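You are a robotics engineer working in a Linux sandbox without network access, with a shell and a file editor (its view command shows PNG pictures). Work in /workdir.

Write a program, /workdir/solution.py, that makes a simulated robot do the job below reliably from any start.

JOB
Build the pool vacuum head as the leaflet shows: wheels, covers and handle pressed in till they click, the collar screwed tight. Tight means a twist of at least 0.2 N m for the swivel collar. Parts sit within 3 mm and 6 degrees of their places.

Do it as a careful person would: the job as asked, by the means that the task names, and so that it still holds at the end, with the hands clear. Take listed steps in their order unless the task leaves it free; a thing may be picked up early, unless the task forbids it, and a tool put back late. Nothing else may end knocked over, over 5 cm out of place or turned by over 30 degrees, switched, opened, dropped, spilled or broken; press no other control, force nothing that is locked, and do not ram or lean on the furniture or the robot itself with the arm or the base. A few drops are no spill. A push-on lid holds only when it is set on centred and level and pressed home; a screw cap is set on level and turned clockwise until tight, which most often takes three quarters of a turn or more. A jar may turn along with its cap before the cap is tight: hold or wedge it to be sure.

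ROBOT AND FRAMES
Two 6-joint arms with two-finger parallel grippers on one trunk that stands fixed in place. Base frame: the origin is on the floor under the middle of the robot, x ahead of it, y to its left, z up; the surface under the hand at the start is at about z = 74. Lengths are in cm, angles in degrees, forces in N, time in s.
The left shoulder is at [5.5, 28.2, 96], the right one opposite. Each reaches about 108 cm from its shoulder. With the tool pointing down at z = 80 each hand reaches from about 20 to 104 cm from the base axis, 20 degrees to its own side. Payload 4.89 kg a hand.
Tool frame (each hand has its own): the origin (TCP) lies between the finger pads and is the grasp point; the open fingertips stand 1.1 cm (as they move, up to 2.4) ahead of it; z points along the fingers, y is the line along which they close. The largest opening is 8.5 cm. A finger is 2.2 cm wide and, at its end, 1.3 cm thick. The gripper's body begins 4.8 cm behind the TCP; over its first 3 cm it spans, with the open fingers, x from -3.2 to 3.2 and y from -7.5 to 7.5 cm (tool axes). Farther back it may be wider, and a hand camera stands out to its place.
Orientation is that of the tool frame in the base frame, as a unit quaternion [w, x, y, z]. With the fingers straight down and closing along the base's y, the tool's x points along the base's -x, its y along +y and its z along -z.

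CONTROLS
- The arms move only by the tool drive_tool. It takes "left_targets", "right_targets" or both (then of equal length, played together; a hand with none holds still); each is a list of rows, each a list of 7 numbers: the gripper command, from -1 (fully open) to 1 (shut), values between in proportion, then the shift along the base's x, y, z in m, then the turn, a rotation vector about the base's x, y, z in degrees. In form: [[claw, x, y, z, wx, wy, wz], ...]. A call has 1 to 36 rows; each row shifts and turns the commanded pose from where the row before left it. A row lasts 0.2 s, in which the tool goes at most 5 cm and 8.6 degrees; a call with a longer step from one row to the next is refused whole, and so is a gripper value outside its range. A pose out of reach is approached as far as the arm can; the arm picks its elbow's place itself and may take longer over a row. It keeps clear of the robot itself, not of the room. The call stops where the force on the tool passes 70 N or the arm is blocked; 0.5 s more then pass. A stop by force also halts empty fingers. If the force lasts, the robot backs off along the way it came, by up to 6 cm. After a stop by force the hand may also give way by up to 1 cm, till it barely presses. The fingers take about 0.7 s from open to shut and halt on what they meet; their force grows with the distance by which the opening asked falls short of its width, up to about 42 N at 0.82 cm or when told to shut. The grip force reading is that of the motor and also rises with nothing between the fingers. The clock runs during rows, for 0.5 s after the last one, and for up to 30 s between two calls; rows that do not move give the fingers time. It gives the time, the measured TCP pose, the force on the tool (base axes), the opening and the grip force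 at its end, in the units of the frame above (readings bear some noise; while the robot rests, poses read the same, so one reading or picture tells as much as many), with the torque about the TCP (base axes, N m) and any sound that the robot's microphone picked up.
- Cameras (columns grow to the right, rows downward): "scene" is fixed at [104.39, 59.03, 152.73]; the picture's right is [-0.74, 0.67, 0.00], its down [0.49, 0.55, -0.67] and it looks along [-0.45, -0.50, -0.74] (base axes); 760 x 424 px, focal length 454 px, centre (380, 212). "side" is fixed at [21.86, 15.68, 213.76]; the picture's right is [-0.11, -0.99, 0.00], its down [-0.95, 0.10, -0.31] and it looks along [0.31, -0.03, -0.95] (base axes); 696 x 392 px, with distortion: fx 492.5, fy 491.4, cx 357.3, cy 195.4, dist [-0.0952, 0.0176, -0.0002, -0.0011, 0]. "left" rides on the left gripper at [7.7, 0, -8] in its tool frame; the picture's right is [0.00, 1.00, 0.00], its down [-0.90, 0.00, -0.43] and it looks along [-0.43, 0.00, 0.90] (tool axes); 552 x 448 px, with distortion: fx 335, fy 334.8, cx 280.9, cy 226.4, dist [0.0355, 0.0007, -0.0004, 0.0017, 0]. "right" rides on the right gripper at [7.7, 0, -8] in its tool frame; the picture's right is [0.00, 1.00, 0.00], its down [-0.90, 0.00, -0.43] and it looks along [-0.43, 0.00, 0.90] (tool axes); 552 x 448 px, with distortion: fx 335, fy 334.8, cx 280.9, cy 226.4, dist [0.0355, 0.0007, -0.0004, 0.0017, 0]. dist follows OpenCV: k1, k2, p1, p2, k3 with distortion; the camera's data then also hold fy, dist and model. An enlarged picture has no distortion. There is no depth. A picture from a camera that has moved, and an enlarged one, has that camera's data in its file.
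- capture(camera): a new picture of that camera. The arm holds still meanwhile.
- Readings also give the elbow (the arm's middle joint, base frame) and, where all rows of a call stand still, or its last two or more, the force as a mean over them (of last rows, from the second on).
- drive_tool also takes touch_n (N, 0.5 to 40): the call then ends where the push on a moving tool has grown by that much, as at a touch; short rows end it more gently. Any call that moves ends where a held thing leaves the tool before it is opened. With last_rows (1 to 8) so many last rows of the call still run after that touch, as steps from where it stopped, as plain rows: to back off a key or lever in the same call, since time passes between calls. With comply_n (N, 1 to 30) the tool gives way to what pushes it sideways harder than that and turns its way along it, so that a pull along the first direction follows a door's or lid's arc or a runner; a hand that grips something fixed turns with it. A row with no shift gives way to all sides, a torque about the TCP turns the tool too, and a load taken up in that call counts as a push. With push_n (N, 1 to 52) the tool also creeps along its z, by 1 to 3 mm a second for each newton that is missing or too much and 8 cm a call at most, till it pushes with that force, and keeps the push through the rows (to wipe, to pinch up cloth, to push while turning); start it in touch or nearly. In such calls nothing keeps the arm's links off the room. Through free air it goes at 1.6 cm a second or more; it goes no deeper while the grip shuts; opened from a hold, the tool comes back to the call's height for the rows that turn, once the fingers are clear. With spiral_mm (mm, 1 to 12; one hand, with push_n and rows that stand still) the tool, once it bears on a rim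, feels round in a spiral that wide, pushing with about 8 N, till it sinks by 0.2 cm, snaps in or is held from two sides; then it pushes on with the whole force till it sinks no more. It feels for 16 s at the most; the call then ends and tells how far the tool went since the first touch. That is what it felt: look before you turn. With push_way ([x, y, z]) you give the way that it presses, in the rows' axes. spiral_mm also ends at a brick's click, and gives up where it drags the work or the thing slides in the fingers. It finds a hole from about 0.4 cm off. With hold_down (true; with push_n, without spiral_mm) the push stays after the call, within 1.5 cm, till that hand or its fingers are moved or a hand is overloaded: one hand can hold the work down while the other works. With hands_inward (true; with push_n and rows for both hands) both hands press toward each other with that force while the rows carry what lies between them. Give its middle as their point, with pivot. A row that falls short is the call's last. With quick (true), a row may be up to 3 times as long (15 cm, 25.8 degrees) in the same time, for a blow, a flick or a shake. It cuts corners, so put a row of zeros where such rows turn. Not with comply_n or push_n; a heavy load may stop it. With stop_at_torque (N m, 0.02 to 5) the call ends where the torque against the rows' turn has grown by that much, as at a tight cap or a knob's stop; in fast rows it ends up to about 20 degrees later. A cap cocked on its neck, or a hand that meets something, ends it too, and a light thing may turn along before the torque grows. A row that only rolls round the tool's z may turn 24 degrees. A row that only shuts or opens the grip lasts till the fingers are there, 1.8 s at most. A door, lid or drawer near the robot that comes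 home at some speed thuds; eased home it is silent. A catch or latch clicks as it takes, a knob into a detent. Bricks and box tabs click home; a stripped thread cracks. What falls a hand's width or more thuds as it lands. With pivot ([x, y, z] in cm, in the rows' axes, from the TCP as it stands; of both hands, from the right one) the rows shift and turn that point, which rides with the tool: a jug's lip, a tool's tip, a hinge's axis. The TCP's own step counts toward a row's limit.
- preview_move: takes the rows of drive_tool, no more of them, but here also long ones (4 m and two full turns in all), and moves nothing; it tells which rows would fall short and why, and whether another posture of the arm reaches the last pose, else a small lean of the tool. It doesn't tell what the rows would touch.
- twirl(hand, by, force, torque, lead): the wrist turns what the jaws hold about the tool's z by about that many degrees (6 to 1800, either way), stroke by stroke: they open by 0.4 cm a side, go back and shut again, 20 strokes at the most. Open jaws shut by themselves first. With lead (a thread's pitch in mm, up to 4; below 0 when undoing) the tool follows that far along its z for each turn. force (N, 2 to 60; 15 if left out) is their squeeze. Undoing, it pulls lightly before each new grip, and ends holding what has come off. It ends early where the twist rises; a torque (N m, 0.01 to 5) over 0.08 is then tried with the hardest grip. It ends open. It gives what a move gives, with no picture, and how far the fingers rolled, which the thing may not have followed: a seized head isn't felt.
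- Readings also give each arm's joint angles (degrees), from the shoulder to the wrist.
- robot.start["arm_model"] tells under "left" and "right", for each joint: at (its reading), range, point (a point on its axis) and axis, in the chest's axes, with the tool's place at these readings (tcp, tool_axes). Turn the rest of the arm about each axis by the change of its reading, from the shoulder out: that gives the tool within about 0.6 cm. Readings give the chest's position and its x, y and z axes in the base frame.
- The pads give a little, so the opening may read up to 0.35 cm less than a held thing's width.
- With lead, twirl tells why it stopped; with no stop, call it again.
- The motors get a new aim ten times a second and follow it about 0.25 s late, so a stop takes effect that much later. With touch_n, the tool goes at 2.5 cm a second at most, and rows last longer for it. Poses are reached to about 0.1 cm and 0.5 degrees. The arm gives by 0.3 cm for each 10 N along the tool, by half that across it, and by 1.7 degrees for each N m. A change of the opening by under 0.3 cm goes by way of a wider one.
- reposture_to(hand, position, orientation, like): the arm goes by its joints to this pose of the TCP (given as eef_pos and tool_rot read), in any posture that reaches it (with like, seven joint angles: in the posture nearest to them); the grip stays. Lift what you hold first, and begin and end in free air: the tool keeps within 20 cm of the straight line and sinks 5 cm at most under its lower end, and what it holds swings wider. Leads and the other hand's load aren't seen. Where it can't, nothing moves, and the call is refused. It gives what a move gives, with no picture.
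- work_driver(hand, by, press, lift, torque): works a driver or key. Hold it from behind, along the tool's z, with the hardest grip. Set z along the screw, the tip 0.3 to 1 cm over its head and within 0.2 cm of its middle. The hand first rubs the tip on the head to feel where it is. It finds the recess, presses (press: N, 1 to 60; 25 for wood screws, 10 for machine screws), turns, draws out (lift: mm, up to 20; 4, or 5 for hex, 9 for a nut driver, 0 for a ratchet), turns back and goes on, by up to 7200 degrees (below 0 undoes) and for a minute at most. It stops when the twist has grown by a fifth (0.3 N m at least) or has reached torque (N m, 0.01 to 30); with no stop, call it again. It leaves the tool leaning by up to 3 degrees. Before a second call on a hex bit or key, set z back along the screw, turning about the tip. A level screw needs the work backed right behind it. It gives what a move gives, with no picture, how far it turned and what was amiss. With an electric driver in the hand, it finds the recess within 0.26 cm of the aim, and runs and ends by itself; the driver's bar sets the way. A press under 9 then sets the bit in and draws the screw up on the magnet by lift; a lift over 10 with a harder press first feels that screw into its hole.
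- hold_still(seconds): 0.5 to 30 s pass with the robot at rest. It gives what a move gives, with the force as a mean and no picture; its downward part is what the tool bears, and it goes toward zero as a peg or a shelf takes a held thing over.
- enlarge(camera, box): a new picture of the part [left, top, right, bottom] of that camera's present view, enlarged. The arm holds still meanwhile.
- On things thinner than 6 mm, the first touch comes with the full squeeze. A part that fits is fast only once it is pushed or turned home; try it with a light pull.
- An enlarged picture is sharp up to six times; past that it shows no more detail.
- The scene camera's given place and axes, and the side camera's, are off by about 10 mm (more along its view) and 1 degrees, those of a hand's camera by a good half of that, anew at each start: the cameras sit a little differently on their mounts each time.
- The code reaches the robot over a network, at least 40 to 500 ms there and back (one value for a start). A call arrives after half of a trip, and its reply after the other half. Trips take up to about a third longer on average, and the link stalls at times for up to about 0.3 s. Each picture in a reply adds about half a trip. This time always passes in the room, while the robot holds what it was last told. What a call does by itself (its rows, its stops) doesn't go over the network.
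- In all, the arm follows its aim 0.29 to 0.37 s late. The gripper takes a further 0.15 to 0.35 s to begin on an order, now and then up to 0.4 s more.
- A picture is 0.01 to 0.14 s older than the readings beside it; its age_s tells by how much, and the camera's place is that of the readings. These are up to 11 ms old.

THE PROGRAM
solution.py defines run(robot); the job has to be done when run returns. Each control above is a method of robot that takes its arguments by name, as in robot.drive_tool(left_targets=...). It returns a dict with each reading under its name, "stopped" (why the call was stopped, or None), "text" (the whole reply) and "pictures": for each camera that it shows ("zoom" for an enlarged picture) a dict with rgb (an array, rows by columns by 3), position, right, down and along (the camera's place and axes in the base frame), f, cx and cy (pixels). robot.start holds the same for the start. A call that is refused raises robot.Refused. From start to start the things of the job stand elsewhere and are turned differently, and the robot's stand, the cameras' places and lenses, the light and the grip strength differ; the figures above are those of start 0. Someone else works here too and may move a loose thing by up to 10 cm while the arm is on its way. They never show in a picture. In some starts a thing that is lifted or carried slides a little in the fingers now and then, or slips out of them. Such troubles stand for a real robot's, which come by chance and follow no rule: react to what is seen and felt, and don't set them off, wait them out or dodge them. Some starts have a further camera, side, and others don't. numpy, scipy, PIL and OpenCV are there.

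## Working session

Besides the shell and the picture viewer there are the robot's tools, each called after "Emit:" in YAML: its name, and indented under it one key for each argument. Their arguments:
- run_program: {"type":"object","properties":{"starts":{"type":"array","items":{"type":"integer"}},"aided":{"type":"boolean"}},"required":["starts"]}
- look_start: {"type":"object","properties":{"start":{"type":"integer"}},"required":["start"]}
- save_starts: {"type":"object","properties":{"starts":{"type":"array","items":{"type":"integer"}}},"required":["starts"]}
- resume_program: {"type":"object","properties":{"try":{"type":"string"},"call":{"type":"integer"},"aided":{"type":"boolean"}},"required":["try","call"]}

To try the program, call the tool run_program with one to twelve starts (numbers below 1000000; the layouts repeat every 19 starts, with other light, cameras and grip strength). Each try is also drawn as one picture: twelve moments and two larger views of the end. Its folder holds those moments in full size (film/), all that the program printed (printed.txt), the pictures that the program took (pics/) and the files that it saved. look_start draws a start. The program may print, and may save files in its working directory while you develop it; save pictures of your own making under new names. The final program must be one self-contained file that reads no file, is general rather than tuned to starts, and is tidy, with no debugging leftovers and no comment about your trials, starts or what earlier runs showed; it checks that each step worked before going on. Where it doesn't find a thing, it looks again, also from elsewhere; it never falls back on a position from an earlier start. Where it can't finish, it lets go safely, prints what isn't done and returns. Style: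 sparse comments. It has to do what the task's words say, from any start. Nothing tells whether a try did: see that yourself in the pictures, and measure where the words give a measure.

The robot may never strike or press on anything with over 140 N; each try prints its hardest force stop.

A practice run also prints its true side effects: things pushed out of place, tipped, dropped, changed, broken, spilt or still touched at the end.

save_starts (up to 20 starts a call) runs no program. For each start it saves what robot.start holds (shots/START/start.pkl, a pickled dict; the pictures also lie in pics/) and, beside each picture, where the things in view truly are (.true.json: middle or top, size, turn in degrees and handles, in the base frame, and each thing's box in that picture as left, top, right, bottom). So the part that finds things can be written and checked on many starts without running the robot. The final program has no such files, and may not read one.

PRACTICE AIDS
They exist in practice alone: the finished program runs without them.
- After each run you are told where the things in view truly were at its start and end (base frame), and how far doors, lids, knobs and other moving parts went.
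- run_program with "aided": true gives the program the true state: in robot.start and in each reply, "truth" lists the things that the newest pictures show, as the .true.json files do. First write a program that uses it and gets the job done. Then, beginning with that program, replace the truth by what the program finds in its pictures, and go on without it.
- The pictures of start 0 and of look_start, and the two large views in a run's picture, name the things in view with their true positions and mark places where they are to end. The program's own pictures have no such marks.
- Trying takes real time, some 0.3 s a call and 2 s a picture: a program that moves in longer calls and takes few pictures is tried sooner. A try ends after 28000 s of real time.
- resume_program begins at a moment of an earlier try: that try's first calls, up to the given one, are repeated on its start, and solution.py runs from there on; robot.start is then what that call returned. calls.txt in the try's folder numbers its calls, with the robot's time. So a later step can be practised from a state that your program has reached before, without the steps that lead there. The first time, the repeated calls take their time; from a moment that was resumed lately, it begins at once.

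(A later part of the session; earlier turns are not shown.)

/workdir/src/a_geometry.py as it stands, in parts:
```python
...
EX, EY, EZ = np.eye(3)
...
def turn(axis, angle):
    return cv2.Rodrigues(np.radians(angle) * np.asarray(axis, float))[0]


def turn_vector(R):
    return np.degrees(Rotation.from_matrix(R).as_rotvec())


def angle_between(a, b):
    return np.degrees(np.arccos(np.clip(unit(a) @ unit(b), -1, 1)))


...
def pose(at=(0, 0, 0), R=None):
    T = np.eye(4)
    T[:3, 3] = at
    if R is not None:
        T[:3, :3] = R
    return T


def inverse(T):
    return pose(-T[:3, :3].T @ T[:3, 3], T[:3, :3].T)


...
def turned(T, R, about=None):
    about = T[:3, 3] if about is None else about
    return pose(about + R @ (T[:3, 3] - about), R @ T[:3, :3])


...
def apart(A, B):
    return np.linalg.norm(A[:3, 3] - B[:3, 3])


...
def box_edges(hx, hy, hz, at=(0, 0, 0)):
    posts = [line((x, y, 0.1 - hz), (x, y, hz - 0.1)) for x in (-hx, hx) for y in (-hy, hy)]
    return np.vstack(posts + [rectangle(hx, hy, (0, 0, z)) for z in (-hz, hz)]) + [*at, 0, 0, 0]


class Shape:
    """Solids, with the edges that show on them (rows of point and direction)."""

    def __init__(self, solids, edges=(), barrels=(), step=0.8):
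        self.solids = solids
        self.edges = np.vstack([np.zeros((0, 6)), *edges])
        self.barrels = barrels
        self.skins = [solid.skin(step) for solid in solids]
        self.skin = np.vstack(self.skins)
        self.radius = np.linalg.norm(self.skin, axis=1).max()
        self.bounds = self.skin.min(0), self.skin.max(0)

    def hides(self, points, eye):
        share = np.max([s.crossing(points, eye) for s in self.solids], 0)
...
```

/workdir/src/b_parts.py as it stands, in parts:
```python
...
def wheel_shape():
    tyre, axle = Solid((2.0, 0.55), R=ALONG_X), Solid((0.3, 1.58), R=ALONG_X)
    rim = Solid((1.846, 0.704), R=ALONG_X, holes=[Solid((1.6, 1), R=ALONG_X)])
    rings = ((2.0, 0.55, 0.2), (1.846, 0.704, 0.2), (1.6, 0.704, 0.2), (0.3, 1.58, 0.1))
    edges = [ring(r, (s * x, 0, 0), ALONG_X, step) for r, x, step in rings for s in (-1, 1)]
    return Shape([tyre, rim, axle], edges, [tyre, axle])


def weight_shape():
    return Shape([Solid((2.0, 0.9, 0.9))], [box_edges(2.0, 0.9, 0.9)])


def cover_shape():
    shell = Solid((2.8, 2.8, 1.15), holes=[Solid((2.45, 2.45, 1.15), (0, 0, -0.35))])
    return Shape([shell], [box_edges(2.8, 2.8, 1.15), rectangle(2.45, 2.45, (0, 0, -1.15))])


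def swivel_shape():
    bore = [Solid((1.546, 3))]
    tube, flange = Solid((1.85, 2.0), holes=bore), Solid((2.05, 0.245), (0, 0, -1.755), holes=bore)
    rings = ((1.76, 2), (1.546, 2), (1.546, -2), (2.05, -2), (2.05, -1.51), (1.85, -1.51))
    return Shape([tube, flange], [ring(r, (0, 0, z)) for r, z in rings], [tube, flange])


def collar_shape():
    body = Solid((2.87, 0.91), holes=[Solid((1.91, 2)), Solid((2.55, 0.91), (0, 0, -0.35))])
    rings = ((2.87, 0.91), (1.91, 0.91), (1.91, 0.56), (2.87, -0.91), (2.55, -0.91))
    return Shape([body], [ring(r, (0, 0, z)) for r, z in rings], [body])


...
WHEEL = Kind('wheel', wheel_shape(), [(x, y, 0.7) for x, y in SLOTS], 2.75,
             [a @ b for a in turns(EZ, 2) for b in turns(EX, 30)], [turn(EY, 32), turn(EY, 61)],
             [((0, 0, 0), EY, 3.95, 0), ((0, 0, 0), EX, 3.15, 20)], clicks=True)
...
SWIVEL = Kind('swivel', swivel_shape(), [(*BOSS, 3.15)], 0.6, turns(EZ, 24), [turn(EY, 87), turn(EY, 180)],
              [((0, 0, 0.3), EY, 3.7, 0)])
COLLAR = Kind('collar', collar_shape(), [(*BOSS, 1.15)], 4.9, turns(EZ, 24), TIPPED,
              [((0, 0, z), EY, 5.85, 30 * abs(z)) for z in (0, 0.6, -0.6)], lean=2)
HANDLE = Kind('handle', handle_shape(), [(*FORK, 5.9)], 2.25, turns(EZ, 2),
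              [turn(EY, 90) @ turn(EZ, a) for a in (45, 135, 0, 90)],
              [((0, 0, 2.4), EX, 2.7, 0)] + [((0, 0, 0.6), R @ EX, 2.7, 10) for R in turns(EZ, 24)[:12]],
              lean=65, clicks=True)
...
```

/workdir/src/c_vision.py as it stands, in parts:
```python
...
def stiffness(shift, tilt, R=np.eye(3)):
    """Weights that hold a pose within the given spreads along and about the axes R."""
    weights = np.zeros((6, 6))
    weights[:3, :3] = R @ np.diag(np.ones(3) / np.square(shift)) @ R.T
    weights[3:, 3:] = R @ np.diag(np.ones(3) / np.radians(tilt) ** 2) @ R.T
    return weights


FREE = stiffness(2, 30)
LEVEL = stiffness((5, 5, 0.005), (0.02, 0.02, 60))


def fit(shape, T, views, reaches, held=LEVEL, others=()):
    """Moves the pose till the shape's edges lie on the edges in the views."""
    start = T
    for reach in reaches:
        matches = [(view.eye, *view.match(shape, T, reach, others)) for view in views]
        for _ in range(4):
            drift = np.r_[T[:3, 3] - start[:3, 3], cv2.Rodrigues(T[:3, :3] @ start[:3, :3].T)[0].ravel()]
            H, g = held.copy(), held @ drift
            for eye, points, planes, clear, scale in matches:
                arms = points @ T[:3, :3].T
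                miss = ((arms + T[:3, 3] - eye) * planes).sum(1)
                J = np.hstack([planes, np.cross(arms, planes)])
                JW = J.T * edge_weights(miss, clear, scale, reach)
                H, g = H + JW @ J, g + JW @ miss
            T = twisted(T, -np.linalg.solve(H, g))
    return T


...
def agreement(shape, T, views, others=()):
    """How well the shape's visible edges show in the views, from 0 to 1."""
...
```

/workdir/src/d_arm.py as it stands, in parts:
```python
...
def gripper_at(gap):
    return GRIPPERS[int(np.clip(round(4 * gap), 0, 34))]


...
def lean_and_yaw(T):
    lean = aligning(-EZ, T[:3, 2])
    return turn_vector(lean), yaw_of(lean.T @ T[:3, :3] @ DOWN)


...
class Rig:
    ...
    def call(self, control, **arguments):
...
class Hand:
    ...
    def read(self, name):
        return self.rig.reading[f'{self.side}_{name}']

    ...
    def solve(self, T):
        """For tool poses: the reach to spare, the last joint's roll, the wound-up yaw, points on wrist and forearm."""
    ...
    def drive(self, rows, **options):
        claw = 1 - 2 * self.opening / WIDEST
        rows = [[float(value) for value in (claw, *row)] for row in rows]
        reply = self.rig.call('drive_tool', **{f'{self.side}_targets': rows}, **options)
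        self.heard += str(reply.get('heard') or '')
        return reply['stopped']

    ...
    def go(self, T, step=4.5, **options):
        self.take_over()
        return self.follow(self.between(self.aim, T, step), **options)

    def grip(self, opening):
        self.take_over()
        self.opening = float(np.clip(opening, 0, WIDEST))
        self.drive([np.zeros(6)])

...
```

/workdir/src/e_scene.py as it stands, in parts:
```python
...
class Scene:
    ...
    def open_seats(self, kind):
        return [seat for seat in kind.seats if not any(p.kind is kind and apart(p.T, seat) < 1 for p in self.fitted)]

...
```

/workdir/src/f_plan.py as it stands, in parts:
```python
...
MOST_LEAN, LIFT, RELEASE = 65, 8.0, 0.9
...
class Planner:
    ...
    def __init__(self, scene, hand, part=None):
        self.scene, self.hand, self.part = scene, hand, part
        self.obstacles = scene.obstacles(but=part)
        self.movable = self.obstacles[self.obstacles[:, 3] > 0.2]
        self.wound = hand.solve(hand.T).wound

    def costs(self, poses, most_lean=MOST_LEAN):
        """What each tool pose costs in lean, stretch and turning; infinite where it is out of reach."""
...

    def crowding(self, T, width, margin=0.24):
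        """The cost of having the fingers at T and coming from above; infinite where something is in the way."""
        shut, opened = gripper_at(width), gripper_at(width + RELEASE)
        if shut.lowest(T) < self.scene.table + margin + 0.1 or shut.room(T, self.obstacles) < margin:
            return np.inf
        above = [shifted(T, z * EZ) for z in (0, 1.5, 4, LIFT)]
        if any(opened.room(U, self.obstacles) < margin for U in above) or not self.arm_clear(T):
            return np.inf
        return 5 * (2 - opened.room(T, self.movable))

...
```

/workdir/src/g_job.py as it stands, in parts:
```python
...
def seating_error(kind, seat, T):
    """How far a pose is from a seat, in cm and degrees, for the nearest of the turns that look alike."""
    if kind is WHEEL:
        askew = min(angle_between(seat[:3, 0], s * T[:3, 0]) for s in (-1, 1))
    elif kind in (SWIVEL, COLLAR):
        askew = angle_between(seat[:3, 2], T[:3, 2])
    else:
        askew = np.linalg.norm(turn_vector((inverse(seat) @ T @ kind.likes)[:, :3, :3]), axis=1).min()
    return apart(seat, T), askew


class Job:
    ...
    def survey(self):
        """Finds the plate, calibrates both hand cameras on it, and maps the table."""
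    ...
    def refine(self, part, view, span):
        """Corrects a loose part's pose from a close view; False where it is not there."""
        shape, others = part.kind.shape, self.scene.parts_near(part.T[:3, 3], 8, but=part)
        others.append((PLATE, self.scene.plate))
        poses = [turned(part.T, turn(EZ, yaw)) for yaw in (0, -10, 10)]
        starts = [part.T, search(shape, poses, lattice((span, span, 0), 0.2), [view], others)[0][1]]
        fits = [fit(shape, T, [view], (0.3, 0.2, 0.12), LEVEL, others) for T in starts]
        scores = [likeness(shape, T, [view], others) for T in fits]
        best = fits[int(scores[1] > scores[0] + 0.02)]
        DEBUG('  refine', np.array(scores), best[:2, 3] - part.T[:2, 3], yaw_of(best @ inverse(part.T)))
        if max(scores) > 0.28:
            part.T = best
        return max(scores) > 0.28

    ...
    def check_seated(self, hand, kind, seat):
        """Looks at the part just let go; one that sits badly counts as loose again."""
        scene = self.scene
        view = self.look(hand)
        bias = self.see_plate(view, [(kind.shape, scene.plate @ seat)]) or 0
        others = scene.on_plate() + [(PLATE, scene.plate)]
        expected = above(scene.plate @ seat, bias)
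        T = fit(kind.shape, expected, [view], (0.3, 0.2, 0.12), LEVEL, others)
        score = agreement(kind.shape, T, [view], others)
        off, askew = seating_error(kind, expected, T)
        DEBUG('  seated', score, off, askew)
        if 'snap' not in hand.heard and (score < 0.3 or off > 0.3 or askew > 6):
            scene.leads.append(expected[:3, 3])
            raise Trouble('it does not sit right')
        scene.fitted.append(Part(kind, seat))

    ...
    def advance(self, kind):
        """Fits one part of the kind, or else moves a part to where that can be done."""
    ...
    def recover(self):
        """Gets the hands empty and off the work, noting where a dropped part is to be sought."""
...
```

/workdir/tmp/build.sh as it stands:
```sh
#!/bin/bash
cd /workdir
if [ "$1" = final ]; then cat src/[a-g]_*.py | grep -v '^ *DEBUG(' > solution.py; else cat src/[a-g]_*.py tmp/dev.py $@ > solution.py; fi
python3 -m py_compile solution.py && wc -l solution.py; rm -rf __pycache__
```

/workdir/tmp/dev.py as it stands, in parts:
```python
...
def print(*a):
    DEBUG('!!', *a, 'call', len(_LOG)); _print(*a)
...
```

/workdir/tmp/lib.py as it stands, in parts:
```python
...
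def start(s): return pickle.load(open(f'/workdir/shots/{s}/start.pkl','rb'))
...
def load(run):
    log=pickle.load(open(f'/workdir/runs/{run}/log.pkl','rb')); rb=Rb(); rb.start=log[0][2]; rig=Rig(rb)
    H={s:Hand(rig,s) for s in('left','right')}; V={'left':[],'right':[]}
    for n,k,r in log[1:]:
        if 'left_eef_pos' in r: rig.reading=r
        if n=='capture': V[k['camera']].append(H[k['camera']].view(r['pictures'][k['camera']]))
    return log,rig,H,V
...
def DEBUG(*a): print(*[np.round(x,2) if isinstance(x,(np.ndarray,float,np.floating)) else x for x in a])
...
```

```bash
cd /workdir && cat > tmp/sub.py <<'EOF'
def sub(fn, a, b, n=1):
    fn='/workdir/src/'+[f for f in __import__('os').listdir('/workdir/src') if f.startswith(fn)][0]
    s=open(fn).read(); assert s.count(a)==n,(fn,a,s.count(a)); open(fn,'w').write(s.replace(a,b))
def between(fn, a, b, new):
    fn='/workdir/src/'+[f for f in __import__('os').listdir('/workdir/src') if f.startswith(fn)][0]
    s=open(fn).read(); i=s.index(a); j=s.index(b,i) if b else len(s); open(fn,'w').write(s[:i]+new+s[j:])
EOF
python3 - <<'EOF'
exec(open('tmp/sub.py').read())
sub('b','[box_edges(2.0, 0.9, 0.9)]','[box_edges(1.98, 0.878, 0.878)]')
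sub('b','[box_edges(2.8, 2.8, 1.15), ','[box_edges(2.775, 2.775, 1.125), ')
sub('a','''    """Solids, with the edges that show on them (rows of point and direction)."""

    def __init__(self, solids, edges=(), barrels=(), step=0.8):
        self.solids = solids
''','''    """Solids, with the edges that show on them (rows of point and direction) and, if it is round, its axis."""

    def __init__(self, solids, edges=(), barrels=(), axis=np.zeros(3), step=0.8):
        self.solids, self.axis = solids, axis
''')
sub('b','edges, [tyre, axle])','edges, [tyre, axle], EX)')
sub('b','[tube, flange])\n','[tube, flange], EZ)\n')
sub('b','for r, z in rings], [body])','for r, z in rings], [body], EZ)')
sub('c','''    start = T
    for reach in reaches:''','''    start, spin = T, np.r_[0, 0, 0, T[:3, :3] @ shape.axis]
    held = held + 1e8 * np.outer(spin, spin)
    for reach in reaches:''')
sub('g','''        poses = [turned(part.T, turn(EZ, yaw)) for yaw in (0, -10, 10)]
''','''        poses = [turned(part.T, turn(EZ, yaw)) for yaw in (0, -10, 10)[:1 if abs(part.T[2, :3] @ shape.axis) > 0.9 else 3]]
''')
sub('g','''    if kind is WHEEL:
        askew = min(angle_between(seat[:3, 0], s * T[:3, 0]) for s in (-1, 1))
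    elif kind in (SWIVEL, COLLAR):
        askew = angle_between(seat[:3, 2], T[:3, 2])
    else:
        askew = np.linalg.norm(turn_vector((inverse(seat) @ T @ kind.likes)[:, :3, :3]), axis=1).min()
    return apart(seat, T), askew
''','''    turns_left, axis = (inverse(seat) @ T @ kind.likes)[:, :3, :3], kind.shape.axis
    if axis.any():
        return apart(seat, T), min(angle_between(axis, R @ axis) for R in turns_left)
    return apart(seat, T), np.linalg.norm(turn_vector(turns_left), axis=1).min()
''')
sub('f','''        self.wound = hand.solve(hand.T).wound
''','''        self.wound = hand.solve(hand.T).wound
        self.margin = 0.05 if hand.part else 0.24
''')
sub('f','''    def crowding(self, T, width, margin=0.24):''','''    def crowding(self, T, width, margin=None):''')
sub('f','''        shut, opened = gripper_at(width), gripper_at(width + RELEASE)
''','''        shut, opened, margin = gripper_at(width), gripper_at(width + RELEASE), margin or self.margin
''')
sub('g','''        T = fit(kind.shape, expected, [view], (0.3, 0.2, 0.12), LEVEL, others)
        score = agreement(kind.shape, T, [view], others)
        off, askew = seating_error(kind, expected, T)
        DEBUG('  seated', score, off, askew)
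''','''        fits = [fit(kind.shape, expected, [view], (0.3, 0.2, 0.12), held, others) for held in (LEVEL, SETTLED)]
        scores = [agreement(kind.shape, T, [view], others) for T in fits]
        score, T = max(scores), fits[int(scores[1] > scores[0] + 0.03)]
        off, askew = seating_error(kind, expected, T)
        DEBUG('  seated', np.array(scores), *[np.array(seating_error(kind, expected, T)) for T in fits])
''')
sub('c','''LEVEL = stiffness((5, 5, 0.005), (0.02, 0.02, 60))
''','''LEVEL = stiffness((5, 5, 0.005), (0.02, 0.02, 60))
SETTLED = stiffness((1, 1, 0.08), 30)
''')
EOF
cat > tmp/ex6.py <<'EOF'
def layout(robot):
    import json
    c = [t['centre'] for t in robot.start['truth'] if t['name'].endswith('plate')][0]
    ps = [[t['centre'] for t in json.load(open(f'/workdir/shots/{s}/pics/000_scene.true.json'))['things'] if t['name'].endswith('plate')][0] for s in range(19)]
    return int(np.argmin(np.linalg.norm(np.array(ps) - c, axis=1)))
def build(self):
    self.survey()
    for kind in (SWIVEL, COLLAR, HANDLE):
        for _ in range(3):
            if self.scene.open_seats(kind):
                try: self.advance(kind)
                except Trouble as trouble:
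                    print(f'{kind.name}: {trouble}'); self.recover()
Job.build = build
def rep(h, tag):
    r = h.rig.reading
    DEBUG(tag, 't', r['t'], h.T[:3, 3].round(2), 'yaw %.1f' % lean_and_yaw(h.T)[1], 'F', h.read('ft_force'), 'M', h.read('ft_torque'), 'gap', h.gap, r.get('heard') or '', (r['stopped'] or '')[:150])
def tr(h):
    r = h.rig.call('capture', camera=h.side)
    DEBUG('   truth', [(t['name'].split()[-1], t['centre'], t['yaw'], t['tilt']) for t in r['truth'] if t['name'].split()[-1] in ('collar', 'plate')])
def screw(self, h, goal):
    n = layout(self.rig.robot); rep(h, 'start'); tr(h); DEBUG('goal', goal[:3, 3], 'roll', h.solve(h.T).roll)
    if n == 0:
        for k in range(2):
            r = h.rig.call('twirl', hand=h.side, by=1080, force=25, torque=0.35, lead=3)
            rep(h, 'twirl'); DEBUG({k: v for k, v in r.items() if not k.startswith(('left_', 'right_', 'chest')) and k not in ('pictures', 'truth', 'text')}); tr(h)
        h.opening = h.gap; h.aim = h.T
        return
    limits = {1: [0.35], 2: [0.35, 0.6, 0.9, 1.3, 1.8, 2.5], 3: [0.35]}[n]
    push = {1: 10, 2: 25, 3: 0}[n]
    for k in range(14):
        stopped = None
        for j in range(2):
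            stopped = h.drive([[0, 0, 0, 0, 0, -10]] * 6, stop_at_torque=limits[0], **(dict(push_n=push) if push else {})); rep(h, 'stroke')
            if stopped: break
        tr(h)
        if stopped:
            h.drive([np.zeros(6)] * 3); rep(h, 'still')
            limits.pop(0)
            if not limits: break
        h.aim = h.T; h.grip(6.8); rep(h, 'open'); h.aim = h.T
        h.go(pose((*goal[:2, 3], h.T[2, 3]), goal[:3, :3])); h.grip(0); rep(h, 'shut')
    h.aim = h.T
Job.screw = screw
EOF
tmp/build.sh tmp/ex6.py
```

```text
1617 solution.py
```

Emit:
run_program:
  starts: [0,1,2,3]
  aided: true

```text
start 0: the program ran to its end; ended at 326 s after 140 calls; force stops 0; side effects: none; picture: runs/010_start0/film.png
truly, at the start (base frame, cm): vacuum plate middle [55.0, 7.2, 75.8], turned -91.0 degrees; steel weight middle [79.5, -6.1, 74.9], turned 128.0 degrees; steel weight middle [71.0, -17.8, 74.9], turned -96.0 degrees; steel weight middle [81.4, -18.5, 74.9], turned 179.0 degrees; steel weight middle [65.9, -15.1, 74.9], turned 20.0 degrees; hose swivel middle [69.8, 22.4, 76.0], turned -139.0 degrees; vacuum wheel middle [77.8, 17.6, 76.0], turned 165.0 degrees; vacuum wheel middle [49.7, 45.7, 76.0], turned 126.0 degrees; vacuum wheel middle [73.0, 2.4, 76.0], turned -178.0 degrees; vacuum wheel middle [86.5, 15.1, 76.0], turned -36.0 degrees; weight cover middle [61.3, -25.3, 75.1], turned 172.0 degrees; weight cover middle [69.5, -38.5, 75.1], turned -24.0 degrees; swivel collar middle [72.4, 9.7, 74.9], turned -71.0 degrees; pole handle middle [48.9, 29.2, 79.9], turned 121.0 degrees; parts holder middle [63.8, 36.0, 74.6], turned -90.0 degrees
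truly, at the end (base frame, cm): vacuum plate middle [60.0, 6.0, 75.8], turned 59.0 degrees; steel weight middle [79.5, -6.1, 74.9], turned 128.0 degrees; steel weight middle [71.0, -17.8, 74.9], turned -96.0 degrees; steel weight middle [81.4, -18.5, 74.9], turned 179.0 degrees; steel weight middle [65.9, -15.1, 74.9], turned 20.0 degrees; hose swivel middle [57.9, 7.3, 78.5], turned 9.0 degrees; vacuum wheel middle [77.8, 17.6, 76.0], turned 165.0 degrees; vacuum wheel middle [49.7, 45.7, 76.0], turned 126.0 degrees; vacuum wheel middle [74.1, -14.4, 76.0], turned -176.0 degrees; vacuum wheel middle [86.5, 15.1, 76.0], turned -36.0 degrees; weight cover middle [61.3, -25.3, 75.1], turned 172.0 degrees; weight cover middle [69.5, -38.5, 75.1], turned -24.0 degrees; swivel collar middle [57.8, 7.3, 76.7], turned 139.0 degrees; pole handle middle [60.0, 54.0, 79.9], turned 59.0 degrees
handle: it would not go in
handle: it would not go in
handle: it would not go in
Not fitted: 4 x wheel, 4 x weight, 2 x cover, 1 x handle
calls 141 cpu 33 wall 441 t 326.0

start 1: the program ran to its end; ended at 842 s after 380 calls; force stops 0; side effects: none; picture: runs/010_start1/film.png
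truly, at the start (base frame, cm): vacuum plate middle [59.7, 7.8, 75.8], turned -90.0 degrees; steel weight middle [76.6, 0.4, 74.9], turned -7.0 degrees; steel weight middle [77.7, -14.1, 74.9], turned -174.0 degrees; steel weight middle [53.7, -13.5, 74.9], turned 39.0 degrees; steel weight middle [70.7, -13.7, 74.9], turned -101.0 degrees; hose swivel middle [73.7, 13.1, 76.0], turned 176.0 degrees; vacuum wheel middle [81.2, 16.1, 76.0], turned 158.0 degrees; vacuum wheel middle [48.7, 39.8, 76.0], turned 53.0 degrees; vacuum wheel middle [61.9, 52.5, 76.0], turned -171.0 degrees; vacuum wheel middle [85.0, 25.1, 76.0], turned -40.0 degrees; weight cover middle [83.2, 7.4, 75.1], turned 81.0 degrees; weight cover middle [72.8, -6.3, 75.1], turned 18.0 degrees; swivel collar middle [69.5, -27.0, 74.9], turned -170.0 degrees; pole handle middle [74.4, 22.1, 79.9], turned 109.0 degrees; parts holder middle [63.8, 36.0, 74.6], turned -90.0 degrees
truly, at the end (base frame, cm): vacuum plate middle [65.0, 8.8, 75.8], turned 108.0 degrees; steel weight middle [62.3, -10.0, 74.9], turned -36.0 degrees; steel weight middle [77.7, -14.1, 74.9], turned -174.0 degrees; steel weight middle [53.7, -13.5, 74.9], turned 39.0 degrees; steel weight middle [70.7, -13.7, 74.9], turned -101.0 degrees; hose swivel middle [62.4, 8.1, 78.5], turned 13.0 degrees; vacuum wheel middle [81.2, 15.9, 76.0], turned 175.0 degrees; vacuum wheel middle [48.7, 39.8, 76.0], turned 53.0 degrees; vacuum wheel middle [61.9, 52.5, 76.0], turned -171.0 degrees; vacuum wheel middle [85.0, 25.1, 76.0], turned -40.0 degrees; weight cover middle [84.6, 6.2, 75.1], turned 78.0 degrees; weight cover middle [61.2, -13.8, 75.1], turned 54.0 degrees; swivel collar middle [62.5, 8.1, 76.9], turned -103.0 degrees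; pole handle middle [77.1, 21.9, 79.9], turned 123.0 degrees
collar: the fingers did not close on it
collar: it does not sit right
collar: none is to be seen
handle: none is to be seen
handle: none is to be seen
handle: none is to be seen
Not fitted: 4 x wheel, 4 x weight, 2 x cover, 1 x collar, 1 x handle
calls 381 cpu 184 wall 1086 t 842.3

start 2: the program ran to its end; ended at 652 s after 314 calls; force stops 0; side effects: none; picture: runs/010_start2/film.png
truly, at the start (base frame, cm): vacuum plate middle [73.9, -3.1, 75.8], turned -92.0 degrees; steel weight middle [70.7, -42.5, 74.9], turned 121.0 degrees; steel weight middle [62.3, -25.4, 74.9], turned 28.0 degrees; steel weight middle [87.2, -46.9, 74.9], turned -138.0 degrees; steel weight middle [70.2, -23.5, 74.9], turned -178.0 degrees; hose swivel middle [93.7, 0.4, 76.0], turned 13.0 degrees; vacuum wheel middle [79.9, 37.1, 76.0], turned -107.0 degrees; vacuum wheel middle [60.1, 21.9, 76.0], turned -51.0 degrees; vacuum wheel middle [87.3, -6.5, 76.0], turned 93.0 degrees; vacuum wheel middle [95.5, 12.5, 76.0], turned 16.0 degrees; weight cover middle [80.1, -31.2, 75.1], turned -139.0 degrees; weight cover middle [68.6, -34.9, 75.1], turned 4.0 degrees; swivel collar middle [90.5, -33.7, 74.9], turned 108.0 degrees; pole handle middle [72.2, 32.6, 79.9], turned -124.0 degrees; parts holder middle [78.8, 21.0, 74.6], turned -90.0 degrees
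truly, at the end (base frame, cm): vacuum plate middle [65.5, -1.7, 75.8], turned -146.0 degrees; steel weight middle [70.7, -42.5, 74.9], turned 121.0 degrees; steel weight middle [62.3, -25.4, 74.9], turned 28.0 degrees; steel weight middle [87.2, -46.9, 74.9], turned -138.0 degrees; steel weight middle [70.2, -23.5, 74.9], turned -178.0 degrees; hose swivel middle [66.9, -3.9, 78.5], turned -41.0 degrees; vacuum wheel middle [79.9, 37.1, 76.0], turned -107.0 degrees; vacuum wheel middle [60.1, 21.9, 76.0], turned -51.0 degrees; vacuum wheel middle [95.4, 2.8, 76.0], turned -172.0 degrees; vacuum wheel middle [95.5, 12.5, 76.0], turned 16.0 degrees; weight cover middle [80.1, -31.2, 75.1], turned -139.0 degrees; weight cover middle [68.6, -34.9, 75.1], turned 4.0 degrees; swivel collar middle [66.9, -3.8, 77.2], turned -32.0 degrees; pole handle middle [70.8, 42.1, 79.9], turned 90.0 degrees
collar: it does not sit right
collar: the plate is not where it was
setting down: there is nowhere to set it down
setting down: there is nowhere to set it down
collar: the plate is not where it was
setting down: there is nowhere to set it down
setting down: there is nowhere to set it down
handle: the plate is not where it was
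handle: the plate is not where it was
handle: the plate is not where it was
Not fitted: 4 x wheel, 4 x weight, 2 x cover, 1 x collar, 1 x handle
calls 315 cpu 78 wall 1232 t 651.8

start 3: the program ran to its end; ended at 392 s after 189 calls; force stops 0; side effects: none; picture: runs/010_start3/film.png
truly, at the start (base frame, cm): vacuum plate middle [73.7, -2.8, 75.8], turned -88.0 degrees; steel weight middle [76.8, -29.6, 74.9], turned 0.0 degrees; steel weight middle [95.0, -39.9, 74.9], turned -144.0 degrees; steel weight middle [73.5, -22.6, 74.9], turned 166.0 degrees; steel weight middle [72.1, -34.5, 74.9], turned -121.0 degrees; hose swivel middle [98.5, 6.3, 76.0], turned -98.0 degrees; vacuum wheel middle [67.0, 18.3, 76.0], turned 128.0 degrees; vacuum wheel middle [61.6, 26.1, 76.0], turned 15.0 degrees; vacuum wheel middle [94.9, 21.1, 76.0], turned 42.0 degrees; vacuum wheel middle [93.4, 13.0, 76.0], turned -153.0 degrees; weight cover middle [93.2, -1.2, 75.1], turned 86.0 degrees; weight cover middle [89.8, -31.1, 75.1], turned -100.0 degrees; swivel collar middle [80.8, -40.3, 74.9], turned 51.0 degrees; pole handle middle [85.6, 12.4, 79.9], turned -55.0 degrees; parts holder middle [78.8, 26.0, 74.6], turned -90.0 degrees
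truly, at the end (base frame, cm): vacuum plate middle [78.9, -2.9, 75.8], turned 85.0 degrees; steel weight middle [76.8, -29.6, 74.9], turned 0.0 degrees; steel weight middle [95.0, -39.9, 74.9], turned -144.0 degrees; steel weight middle [73.5, -22.6, 74.9], turned 166.0 degrees; steel weight middle [72.1, -34.5, 74.9], turned -121.0 degrees; hose swivel middle [76.3, -2.6, 78.5], turned 78.0 degrees; vacuum wheel middle [67.0, 18.3, 76.0], turned 128.0 degrees; vacuum wheel middle [61.6, 26.1, 76.0], turned 15.0 degrees; vacuum wheel middle [94.9, 21.1, 76.0], turned 42.0 degrees; vacuum wheel middle [93.4, 13.0, 76.0], turned -155.0 degrees; weight cover middle [97.6, -9.5, 75.1], turned 149.0 degrees; weight cover middle [89.8, -31.1, 75.1], turned -100.0 degrees; swivel collar middle [76.3, -2.7, 76.7], turned 49.0 degrees; pole handle middle [72.8, 45.1, 79.9], turned 90.0 degrees
handle: it is not where it was
handle: it would not go in
handle: it would not go in
Not fitted: 4 x wheel, 4 x weight, 2 x cover, 1 x handle
calls 190 cpu 50 wall 537 t 391.9
```

```bash
cd /workdir && for s in 0 1 2 3; do echo == $s; grep -v '^seed' runs/010_start$s/debug.txt | sed -n '/^start t/,$p' | grep -v '^open\|^shut' | cut -c1-230 | head -$([ $s = 0 ] && echo 32 || echo 22); done
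```

```text
== 0
start t 114.7 [57.67  7.08 78.91] yaw 58.7 F [-0.4, 0.7, 0.5] M [0.0, 0.05, 0.02] gap 5.89  stopped in row 33 (left hand): the force on the tool changed by as much as was asked; the commanded pose now lies on the row's line, as fa
   truth [('plate', [55.1, 7.1, 75.8], -92.0, 0), ('collar', [57.7, 7.0, 77.4], -72.0, 0)]
goal [57.69  7.12 78.06] roll -80.25
twirl t 184.0 [57.87  7.19 78.28] yaw -120.8 F [0.1, 0.2, 0.2] M [-0.01, 0.01, 0.0] gap 7.27  
{'stopped': None, 't': 184.0, 'fingers rolled': 1080.0, 'strokes': 7}
   truth [('plate', [56.9, 9.5, 75.8], -158.0, 0), ('collar', [57.8, 7.1, 76.7], -72.0, 0)]
twirl t 211.7 [57.85  7.26 78.32] yaw -29.8 F [-0.1, 0.7, 0.0] M [0.04, 0.0, 0.0] gap 7.27  the twist at the wrist rose to the torque asked for
{'stopped': 'the twist at the wrist rose to the torque asked for', 't': 211.7, 'fingers rolled': 148.0, 'strokes': 3}
   truth [('plate', [60.0, 6.0, 75.8], 59.0, 0), ('collar', [57.8, 7.3, 76.7], 139.0, 0)]
  plate 0.06 [-0.32  0.61 -0.  ] 2.14
  seated [0.53 0.56] [0.21 0.  ] [0.21 0.44]
handle left [48.95 29.11 79.92] cost 1.33 lean 0.0 t 214.7 call 67
  refine [0.66 0.66] [0.02 0.03] 0.53
  gap 2.68 [0.08 0.08 0.09]
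  plate 0.04 [1.23 0.1  0.  ] -1.28
relocate 0 0.07 [55.69  7.89 75.42] -91.54
relocate 16 0.64 [60.04  5.85 75.43] -121.06
  plate 0.65 [0.03 0.03 0.  ] 0.02
  held [0.63 0.62 0.62] [-0.12 -0.    0.    0.    0.    0.61] [-0.19 -0.01  0.04 -0.08  0.81  0.6 ]
  plate 0.66 [-0.01 -0.02  0.01] 0.01
  held [0.62 0.64 0.62] [-0.05  0.   -0.    0.    0.   -0.19] [-0.12 -0.    0.09 -0.09  0.96 -0.21]
  plate 0.65 [ 0.01 -0.    0.02] -0.01
  held [0.65 0.59 0.6 ] [ 0.01 -0.01 -0.   -0.02  0.   -0.75] [ 0.02 -0.02 -0.01 -0.06 -0.07 -0.02]
  plate 0.65 [-0.   -0.    0.03] -0.02
  held [0.65 0.6  0.59] [ 0.01 -0.   -0.    0.   -0.    0.17] [ 0.02 -0.01 -0.01 -0.07 -0.04  0.17]
!! handle: it would not go in call 88
  held [0.64 0.58 0.57] [-0.09  0.02  0.   -0.    0.   -0.09] [-0.1   0.02  0.02  0.    0.03 -0.09]
handle left [60.06 53.86 79.92] cost 0.02 lean 0.0 t 254.3 call 94
  refine [0.67 0.67] [-0.12  0.05] -0.66
  gap 2.69 [ 0.1  -0.06  0.04]
  plate 0.67 [-0.   -0.    0.02] 0.01
  held [0.63 0.58 0.59] [-0.04 -0.08  0.   -0.    0.   -1.23] [-0.21 -0.08  0.25  0.16  0.88 -0.02]
== 1
start t 164.0 [62.28  7.68 78.77] yaw 89.8 F [0.8, 0.7, 0.7] M [-0.01, 0.01, 0.0] gap 5.87  stopped in row 35 (right hand): the force on the tool changed by as much as was asked; the commanded pose now lies on the row's line, as f
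   truth [('plate', [59.7, 7.6, 75.8], -90.0, 0), ('collar', [62.3, 7.6, 77.2], -166.0, 0)]
goal [62.28  7.85 78.08] roll -58.72
stroke t 166.0 [62.32  7.66 78.73] yaw 30.1 F [-2.0, -1.5, 10.3] M [-0.02, 0.07, 0.04] gap 5.87  
stroke t 167.9 [62.35  7.67 78.67] yaw -30.0 F [-1.0, -0.6, 8.2] M [-0.05, 0.05, 0.04] gap 5.87  
   truth [('plate', [59.7, 7.7, 75.8], -90.0, 0), ('collar', [62.3, 7.7, 77.2], 74.0, 0)]
stroke t 177.6 [62.55  7.77 78.27] yaw 30.0 F [1.0, -2.4, 10.5] M [-0.06, 0.12, 0.08] gap 5.87  
stroke t 179.5 [62.45  7.8  78.26] yaw -30.1 F [-0.1, -2.8, 8.5] M [0.0, 0.02, 0.09] gap 5.87  
   truth [('plate', [59.7, 7.9, 75.8], -90.0, 0), ('collar', [62.3, 7.9, 77.1], -46.0, 0)]
stroke t 189.2 [62.24  7.9  77.8 ] yaw 30.0 F [-1.7, -1.2, 8.0] M [-0.1, -0.05, 0.04] gap 5.82  
stroke t 191.1 [62.27  7.93 77.77] yaw -30.1 F [-2.4, -1.4, 8.7] M [-0.02, 0.09, 0.02] gap 5.82  
   truth [('plate', [59.7, 7.9, 75.8], -90.0, 0), ('collar', [62.3, 7.9, 77.0], -166.0, 0)]
stroke t 200.5 [62.37  7.65 77.4 ] yaw 30.0 F [-0.4, -2.8, 9.5] M [-0.04, 0.11, 0.06] gap 5.87  
stroke t 202.4 [62.37  7.6  77.35] yaw -29.8 F [0.0, -2.0, 9.4] M [-0.09, 0.06, 0.15] gap 5.87  
   truth [('plate', [59.6, 7.8, 75.8], -91.0, 0), ('collar', [62.2, 7.7, 76.9], 74.0, 0)]
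stroke t 212.0 [62.23  8.1  77.33] yaw 30.4 F [1.6, 1.6, 8.6] M [0.02, 0.15, 0.3] gap 5.9  
stroke t 213.9 [62.21  8.06 77.33] yaw -29.4 F [0.9, -0.8, 10.0] M [0.02, 0.03, 0.45] gap 5.9  
   truth [('plate', [62.7, 10.7, 75.8], 161.0, 0), ('collar', [61.8, 8.3, 76.9], -44.0, 0)]
stroke t 224.5 [62.23  7.9  77.34] yaw 30.0 F [0.1, 0.3, 1.7] M [-0.03, 0.02, -0.09] gap 5.83  stopped in row 6 (right hand): the torque grew by the amount asked; the commanded pose is now the measured one
   truth [('plate', [65.0, 8.8, 75.8], 108.0, 0), ('collar', [62.5, 8.1, 76.9], -103.0, 0)]
still t 225.9 [62.23  7.9  77.34] yaw 30.0 F [0.5, 0.1, -0.3] M [0.04, 0.01, -0.06] gap 5.83  
  plate 0.09 [ 1.28  0.93 -0.  ] 1.96
== 2
start t 147.4 [76.4  -3.13 78.91] yaw 28.1 F [0.0, 0.0, 0.4] M [-0.02, -0.04, -0.03] gap 5.83  stopped in row 36 (right hand): the force on the tool changed by as much as was asked; the commanded pose now lies on the row's line, a
   truth [('plate', [73.7, -3.1, 75.8], -92.0, 0), ('collar', [76.3, -3.2, 77.2], 107.0, 0)]
goal [76.47 -3.1  78.23] roll -8.8
stroke t 149.7 [76.51 -3.18 78.37] yaw -31.8 F [-5.1, -5.4, 19.2] M [-0.02, 0.08, 0.07] gap 5.83  
stroke t 151.6 [76.49 -3.09 77.5 ] yaw -91.6 F [-2.4, -2.3, 16.0] M [0.02, 0.08, 0.06] gap 5.82  
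   truth [('plate', [73.9, -2.9, 75.8], -92.0, 0), ('collar', [76.5, -3.0, 77.2], -10.0, 0)]
stroke t 160.8 [76.53 -3.06 77.34] yaw 27.3 F [-1.6, 0.4, 2.2] M [0.02, 0.05, 0.06] gap 5.89  stopped in row 2 (right hand): the torque grew by the amount asked; the commanded pose is now the measured one
   truth [('plate', [73.7, -3.7, 75.8], -80.0, 0), ('collar', [76.3, -3.2, 77.2], 5.0, 0)]
still t 162.4 [76.55 -3.06 77.34] yaw 27.1 F [-1.4, -0.1, 0.8] M [0.0, -0.02, 0.05] gap 5.89  
stroke t 169.1 [76.74 -3.05 77.33] yaw -26.1 F [0.3, -0.4, 1.8] M [0.02, 0.04, -0.07] gap 5.84  stopped in row 6 (right hand): the torque grew by the amount asked; the commanded pose is now the measured one
   truth [('plate', [74.3, -1.7, 75.8], -119.0, 0), ('collar', [76.6, -3.0, 77.1], -50.0, 0)]
still t 170.7 [76.74 -3.05 77.33] yaw -26.0 F [-0.8, -0.9, 1.4] M [-0.02, 0.02, -0.03] gap 5.84  
stroke t 178.1 [76.69 -3.02 77.33] yaw -30.9 F [0.4, -0.4, 26.7] M [-0.15, 0.37, 0.46] gap 5.85  
stroke t 180.0 [76.71 -3.1  77.35] yaw -91.5 F [3.6, -2.0, 27.3] M [-0.1, 0.46, 0.39] gap 5.85  
   truth [('plate', [78.0, -1.0, 75.8], 150.0, 0), ('collar', [76.7, -3.3, 77.1], -170.0, 0)]
stroke t 190.9 [76.4  -3.05 77.33] yaw -31.6 F [0.6, -2.1, 24.8] M [-0.09, 0.17, 0.4] gap 5.86  
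stroke t 192.8 [76.42 -3.12 77.31] yaw -91.5 F [1.9, -3.2, 24.5] M [-0.11, 0.44, 0.54] gap 5.86  
   truth [('plate', [79.0, -3.9, 75.8], 80.0, 0), ('collar', [76.4, -3.5, 77.1], 136.0, 0)]
stroke t 203.5 [76.38 -3.06 77.33] yaw -31.5 F [2.2, 0.3, 24.4] M [-0.21, 0.3, 0.4] gap 5.85  
stroke t 205.8 [76.37 -3.01 77.34] yaw -91.5 F [-0.5, -1.1, 26.3] M [-0.13, 0.33, 0.36] gap 5.85  
   truth [('plate', [77.9, -5.3, 75.8], 37.0, 0), ('collar', [76.3, -3.2, 77.1], 96.0, 0)]
stroke t 216.2 [76.51 -3.19 77.34] yaw -31.7 F [-1.2, -0.8, 27.0] M [-0.25, 0.39, 0.45] gap 5.85  
== 3
start t 151.1 [76.31 -2.72 78.87] yaw 17.0 F [0.9, 0.1, 0.0] M [0.0, -0.04, -0.01] gap 5.87  stopped in row 36 (right hand): the force on the tool changed by as much as was asked; the commanded pose now lies on the row's line, as 
   truth [('plate', [73.6, -2.8, 75.8], -88.0, 0), ('collar', [76.2, -2.7, 77.2], 53.0, 0)]
goal [76.27 -2.69 78.23] roll 2.6
stroke t 153.5 [76.33 -2.68 78.84] yaw -43.3 F [-0.4, -0.3, -1.1] M [-0.02, 0.06, 0.06] gap 5.87  
stroke t 155.5 [76.22 -2.68 78.81] yaw -103.5 F [0.6, 0.2, -3.4] M [0.01, -0.05, 0.0] gap 5.87  
   truth [('plate', [73.7, -2.3, 75.8], -96.0, 0), ('collar', [76.3, -2.6, 77.2], -68.0, 0)]
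stroke t 165.8 [76.29 -2.69 78.86] yaw -43.1 F [1.1, 0.9, -0.1] M [-0.03, 0.0, 0.04] gap 5.86  
stroke t 167.8 [76.19 -2.67 78.82] yaw -102.9 F [-0.4, 0.5, 0.1] M [-0.02, 0.0, 0.01] gap 5.86  
   truth [('plate', [73.6, -2.4, 75.8], -96.0, 0), ('collar', [76.2, -2.7, 77.1], 172.0, 0)]
stroke t 178.3 [76.44 -2.65 78.85] yaw -43.3 F [0.2, -0.9, 1.0] M [0.01, -0.02, 0.01] gap 5.88  
stroke t 180.3 [76.38 -2.6  78.86] yaw -103.2 F [-0.4, -0.9, 0.3] M [-0.01, -0.02, 0.05] gap 5.88  
   truth [('plate', [73.9, -1.8, 75.8], -103.0, 0), ('collar', [76.4, -2.4, 77.1], 52.0, 0)]
stroke t 191.2 [76.28 -2.83 78.9 ] yaw -43.4 F [-0.6, 0.4, -0.1] M [0.0, -0.02, 0.01] gap 5.89  
stroke t 193.2 [76.27 -2.87 78.87] yaw -103.5 F [0.2, -0.9, 0.0] M [0.02, -0.01, 0.02] gap 5.89  
   truth [('plate', [73.7, -2.4, 75.8], -105.0, 0), ('collar', [76.2, -3.1, 76.9], -68.0, 0)]
stroke t 203.9 [76.26 -2.64 78.86] yaw -43.1 F [0.5, -0.5, -0.3] M [0.02, -0.06, 0.0] gap 5.88  
stroke t 206.0 [76.23 -2.66 78.88] yaw -103.0 F [0.3, 0.4, -0.2] M [-0.07, -0.08, 0.0] gap 5.88  
   truth [('plate', [74.1, -1.1, 75.9], -123.0, 1), ('collar', [76.3, -2.5, 77.0], 172.0, 1)]
stroke t 216.5 [76.25 -2.67 78.83] yaw -43.4 F [0.5, 0.2, -0.4] M [-0.01, 0.01, 0.05] gap 5.89  
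stroke t 219.3 [76.3  -2.66 78.87] yaw -103.5 F [-1.5, 0.1, -0.9] M [-0.05, -0.06, 0.0] gap 5.89  
   truth [('plate', [74.2, -1.2, 75.9], -127.0, 0), ('collar', [76.3, -2.8, 76.9], 53.0, 0)]
stroke t 230.5 [76.19 -2.74 78.88] yaw -43.0 F [0.0, -1.2, -0.6] M [-0.09, 0.13, 0.01] gap 5.88  
```

```bash
cd /workdir && grep -v '^seed' runs/010_start1/debug.txt | sed -n '5,32p' | cut -c1-200; echo; grep -v '^seed' runs/010_start3/debug.txt | sed -n '/^stroke t 230/,$p' | grep -v '^open\|^shut' | cut -c1-200 | head -30
```

```text
swivel left [73.71 13.05 75.97] cost 0.3 lean 0.0 t 99.4 call 44
  refine [0.41 0.72] [-0.13  0.16] 0.0
  gap 3.68 [0.   0.11 0.01]
  plate 0.73 [-0.07  0.04  0.04] -0.35
  held [0.81 0.75 0.75] [-0.03  0.05 -0.   -0.   -0.    0.  ] [-0.01  0.05 -0.01 -0.06 -0.07  0.  ]
  lowered [ 0.07  0.07 -0.05] [0.7, -0.7, 0.4] 
  plate 0.65 [-0.05  0.05  0.08] 0.05
  seated [0.76 0.77] [0.06 0.  ] [0.06 0.26]
collar right [ 69.4  -26.92  74.88] cost 7.02 lean 0.0 t 118.5 call 56
  refine [0.58 0.58] [0.1  0.04] -0.0
  gap 0.0 [-0.12  0.04  0.03]
!! collar: the fingers did not close on it call 62
collar right [ 61.93 -24.03  74.88] cost 4.04 lean 0.0 t 143.3 call 70
  refine [0.59 0.59] [-0.08 -0.07] -0.0
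  gap 5.87 [ 0.01  0.01 -0.06]
  plate 0.67 [ 0.05 -0.06  0.02] 0.29
  held [0.6  0.58 0.58] [-0.07  0.07  0.   -0.    0.   -0.  ] [-0.02  0.07 -0.05 -0.01  2.91  0.  ]
  lowered [-0.   -0.17  0.69] [0.8, 0.7, 0.7] 
start t 164.0 [62.28  7.68 78.77] yaw 89.8 F [0.8, 0.7, 0.7] M [-0.01, 0.01, 0.0] gap 5.87  stopped in row 35 (right hand): the force on the tool changed by as much as was asked; the commanded pose no
   truth [('plate', [59.7, 7.6, 75.8], -90.0, 0), ('collar', [62.3, 7.6, 77.2], -166.0, 0)]
goal [62.28  7.85 78.08] roll -58.72
stroke t 166.0 [62.32  7.66 78.73] yaw 30.1 F [-2.0, -1.5, 10.3] M [-0.02, 0.07, 0.04] gap 5.87  
stroke t 167.9 [62.35  7.67 78.67] yaw -30.0 F [-1.0, -0.6, 8.2] M [-0.05, 0.05, 0.04] gap 5.87  
   truth [('plate', [59.7, 7.7, 75.8], -90.0, 0), ('collar', [62.3, 7.7, 77.2], 74.0, 0)]
open t 170.0 [62.35  7.67 78.68] yaw -30.0 F [0.7, -0.6, 1.0] M [0.01, -0.03, 0.01] gap 6.81  
shut t 175.7 [62.37  7.87 78.31] yaw 89.8 F [-0.2, 0.7, -0.3] M [0.02, 0.02, -0.01] gap 5.87  
stroke t 177.6 [62.55  7.77 78.27] yaw 30.0 F [1.0, -2.4, 10.5] M [-0.06, 0.12, 0.08] gap 5.87  
stroke t 179.5 [62.45  7.8  78.26] yaw -30.1 F [-0.1, -2.8, 8.5] M [0.0, 0.02, 0.09] gap 5.87  

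stroke t 230.5 [76.19 -2.74 78.88] yaw -43.0 F [0.0, -1.2, -0.6] M [-0.09, 0.13, 0.01] gap 5.88  
stroke t 232.5 [76.26 -2.69 78.85] yaw -103.0 F [0.5, -0.4, -1.2] M [0.03, 0.03, 0.02] gap 5.88  
   truth [('plate', [74.2, -1.0, 75.8], -128.0, 0), ('collar', [76.2, -2.6, 76.7], -67.0, 0)]
stroke t 243.7 [76.34 -2.72 78.82] yaw -43.4 F [-0.6, -1.1, -0.3] M [-0.03, -0.04, 0.0] gap 5.91  
stroke t 245.7 [76.32 -2.71 78.91] yaw -103.2 F [0.4, 0.0, 0.5] M [-0.07, -0.09, 0.0] gap 5.91  
   truth [('plate', [76.1, -0.2, 75.9], -174.0, 1), ('collar', [76.3, -2.8, 76.8], 173.0, 1)]
stroke t 257.0 [76.27 -2.64 78.85] yaw -43.4 F [0.4, -0.1, -0.2] M [0.0, -0.01, 0.12] gap 5.86  
stroke t 259.6 [76.31 -2.65 78.86] yaw -103.4 F [-1.0, 0.3, -0.1] M [0.01, 0.03, 0.02] gap 5.86  
   truth [('plate', [79.0, -2.3, 75.8], 90.0, 0), ('collar', [76.4, -2.3, 76.7], 53.0, 0)]
stroke t 268.6 [76.28 -2.68 78.91] yaw 8.0 F [0.0, 0.3, -0.3] M [-0.06, -0.01, -0.15] gap 5.86  stopped in row 3 (right hand): the torque grew by the amount asked; the commanded pose is now the measur
   truth [('plate', [78.9, -2.9, 75.8], 85.0, 0), ('collar', [76.3, -2.7, 76.7], 49.0, 0)]
still t 270.4 [76.29 -2.69 78.91] yaw 8.1 F [-0.8, -0.4, 0.0] M [-0.06, 0.0, -0.16] gap 5.86  
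  plate 0.1 [ 1.17 -0.4   0.  ] 1.61
  seated [0.56 0.57] [0.08 0.  ] [0.07 1.6 ]
handle left [85.65 12.44 79.95] cost 3.51 lean 0.0 t 273.4 call 130
gone cover [93.21 -1.22 75.2 ]
gone handle [85.65 12.44 79.95]
!! handle: it is not where it was call 133
handle left [91.56 11.36 80.08] cost 14.27 lean 9.79 t 292.4 call 139
  refine [0.58 0.58] [0.05 0.02] -0.56
  gap 2.7 [ 0.06 -0.02  0.03]
  plate 0.11 [ 0.03 -0.03 -0.  ] -2.63
relocate 0 0.14 [74.35 -2.4  75.45] -90.07
relocate 16 0.62 [78.93 -2.91 75.45] -94.54
  plate 0.63 [ 0.04  0.02 -0.02] -0.02
  held [0.71 0.68 0.67] [-0.02  0.03  0.   -0.03 -0.   -0.16] [-0.09  0.03  0.18  0.05  0.27 -0.19]
  plate 0.64 [-0.02 -0.01 -0.  ] -0.03
  held [0.71 0.67 0.67] [ 0.02 -0.01 -0.   -0.    0.   -0.01] [-0.07 -0.    0.16  0.08  0.54 -0.02]
  plate 0.64 [0.03 0.   0.  ] 0.05
  held [0.72 0.68 0.68] [-0.03  0.01  0.01 -0.05 -0.   -0.32] [-0.1   0.01  0.13  0.05  0.35 -0.03]
```

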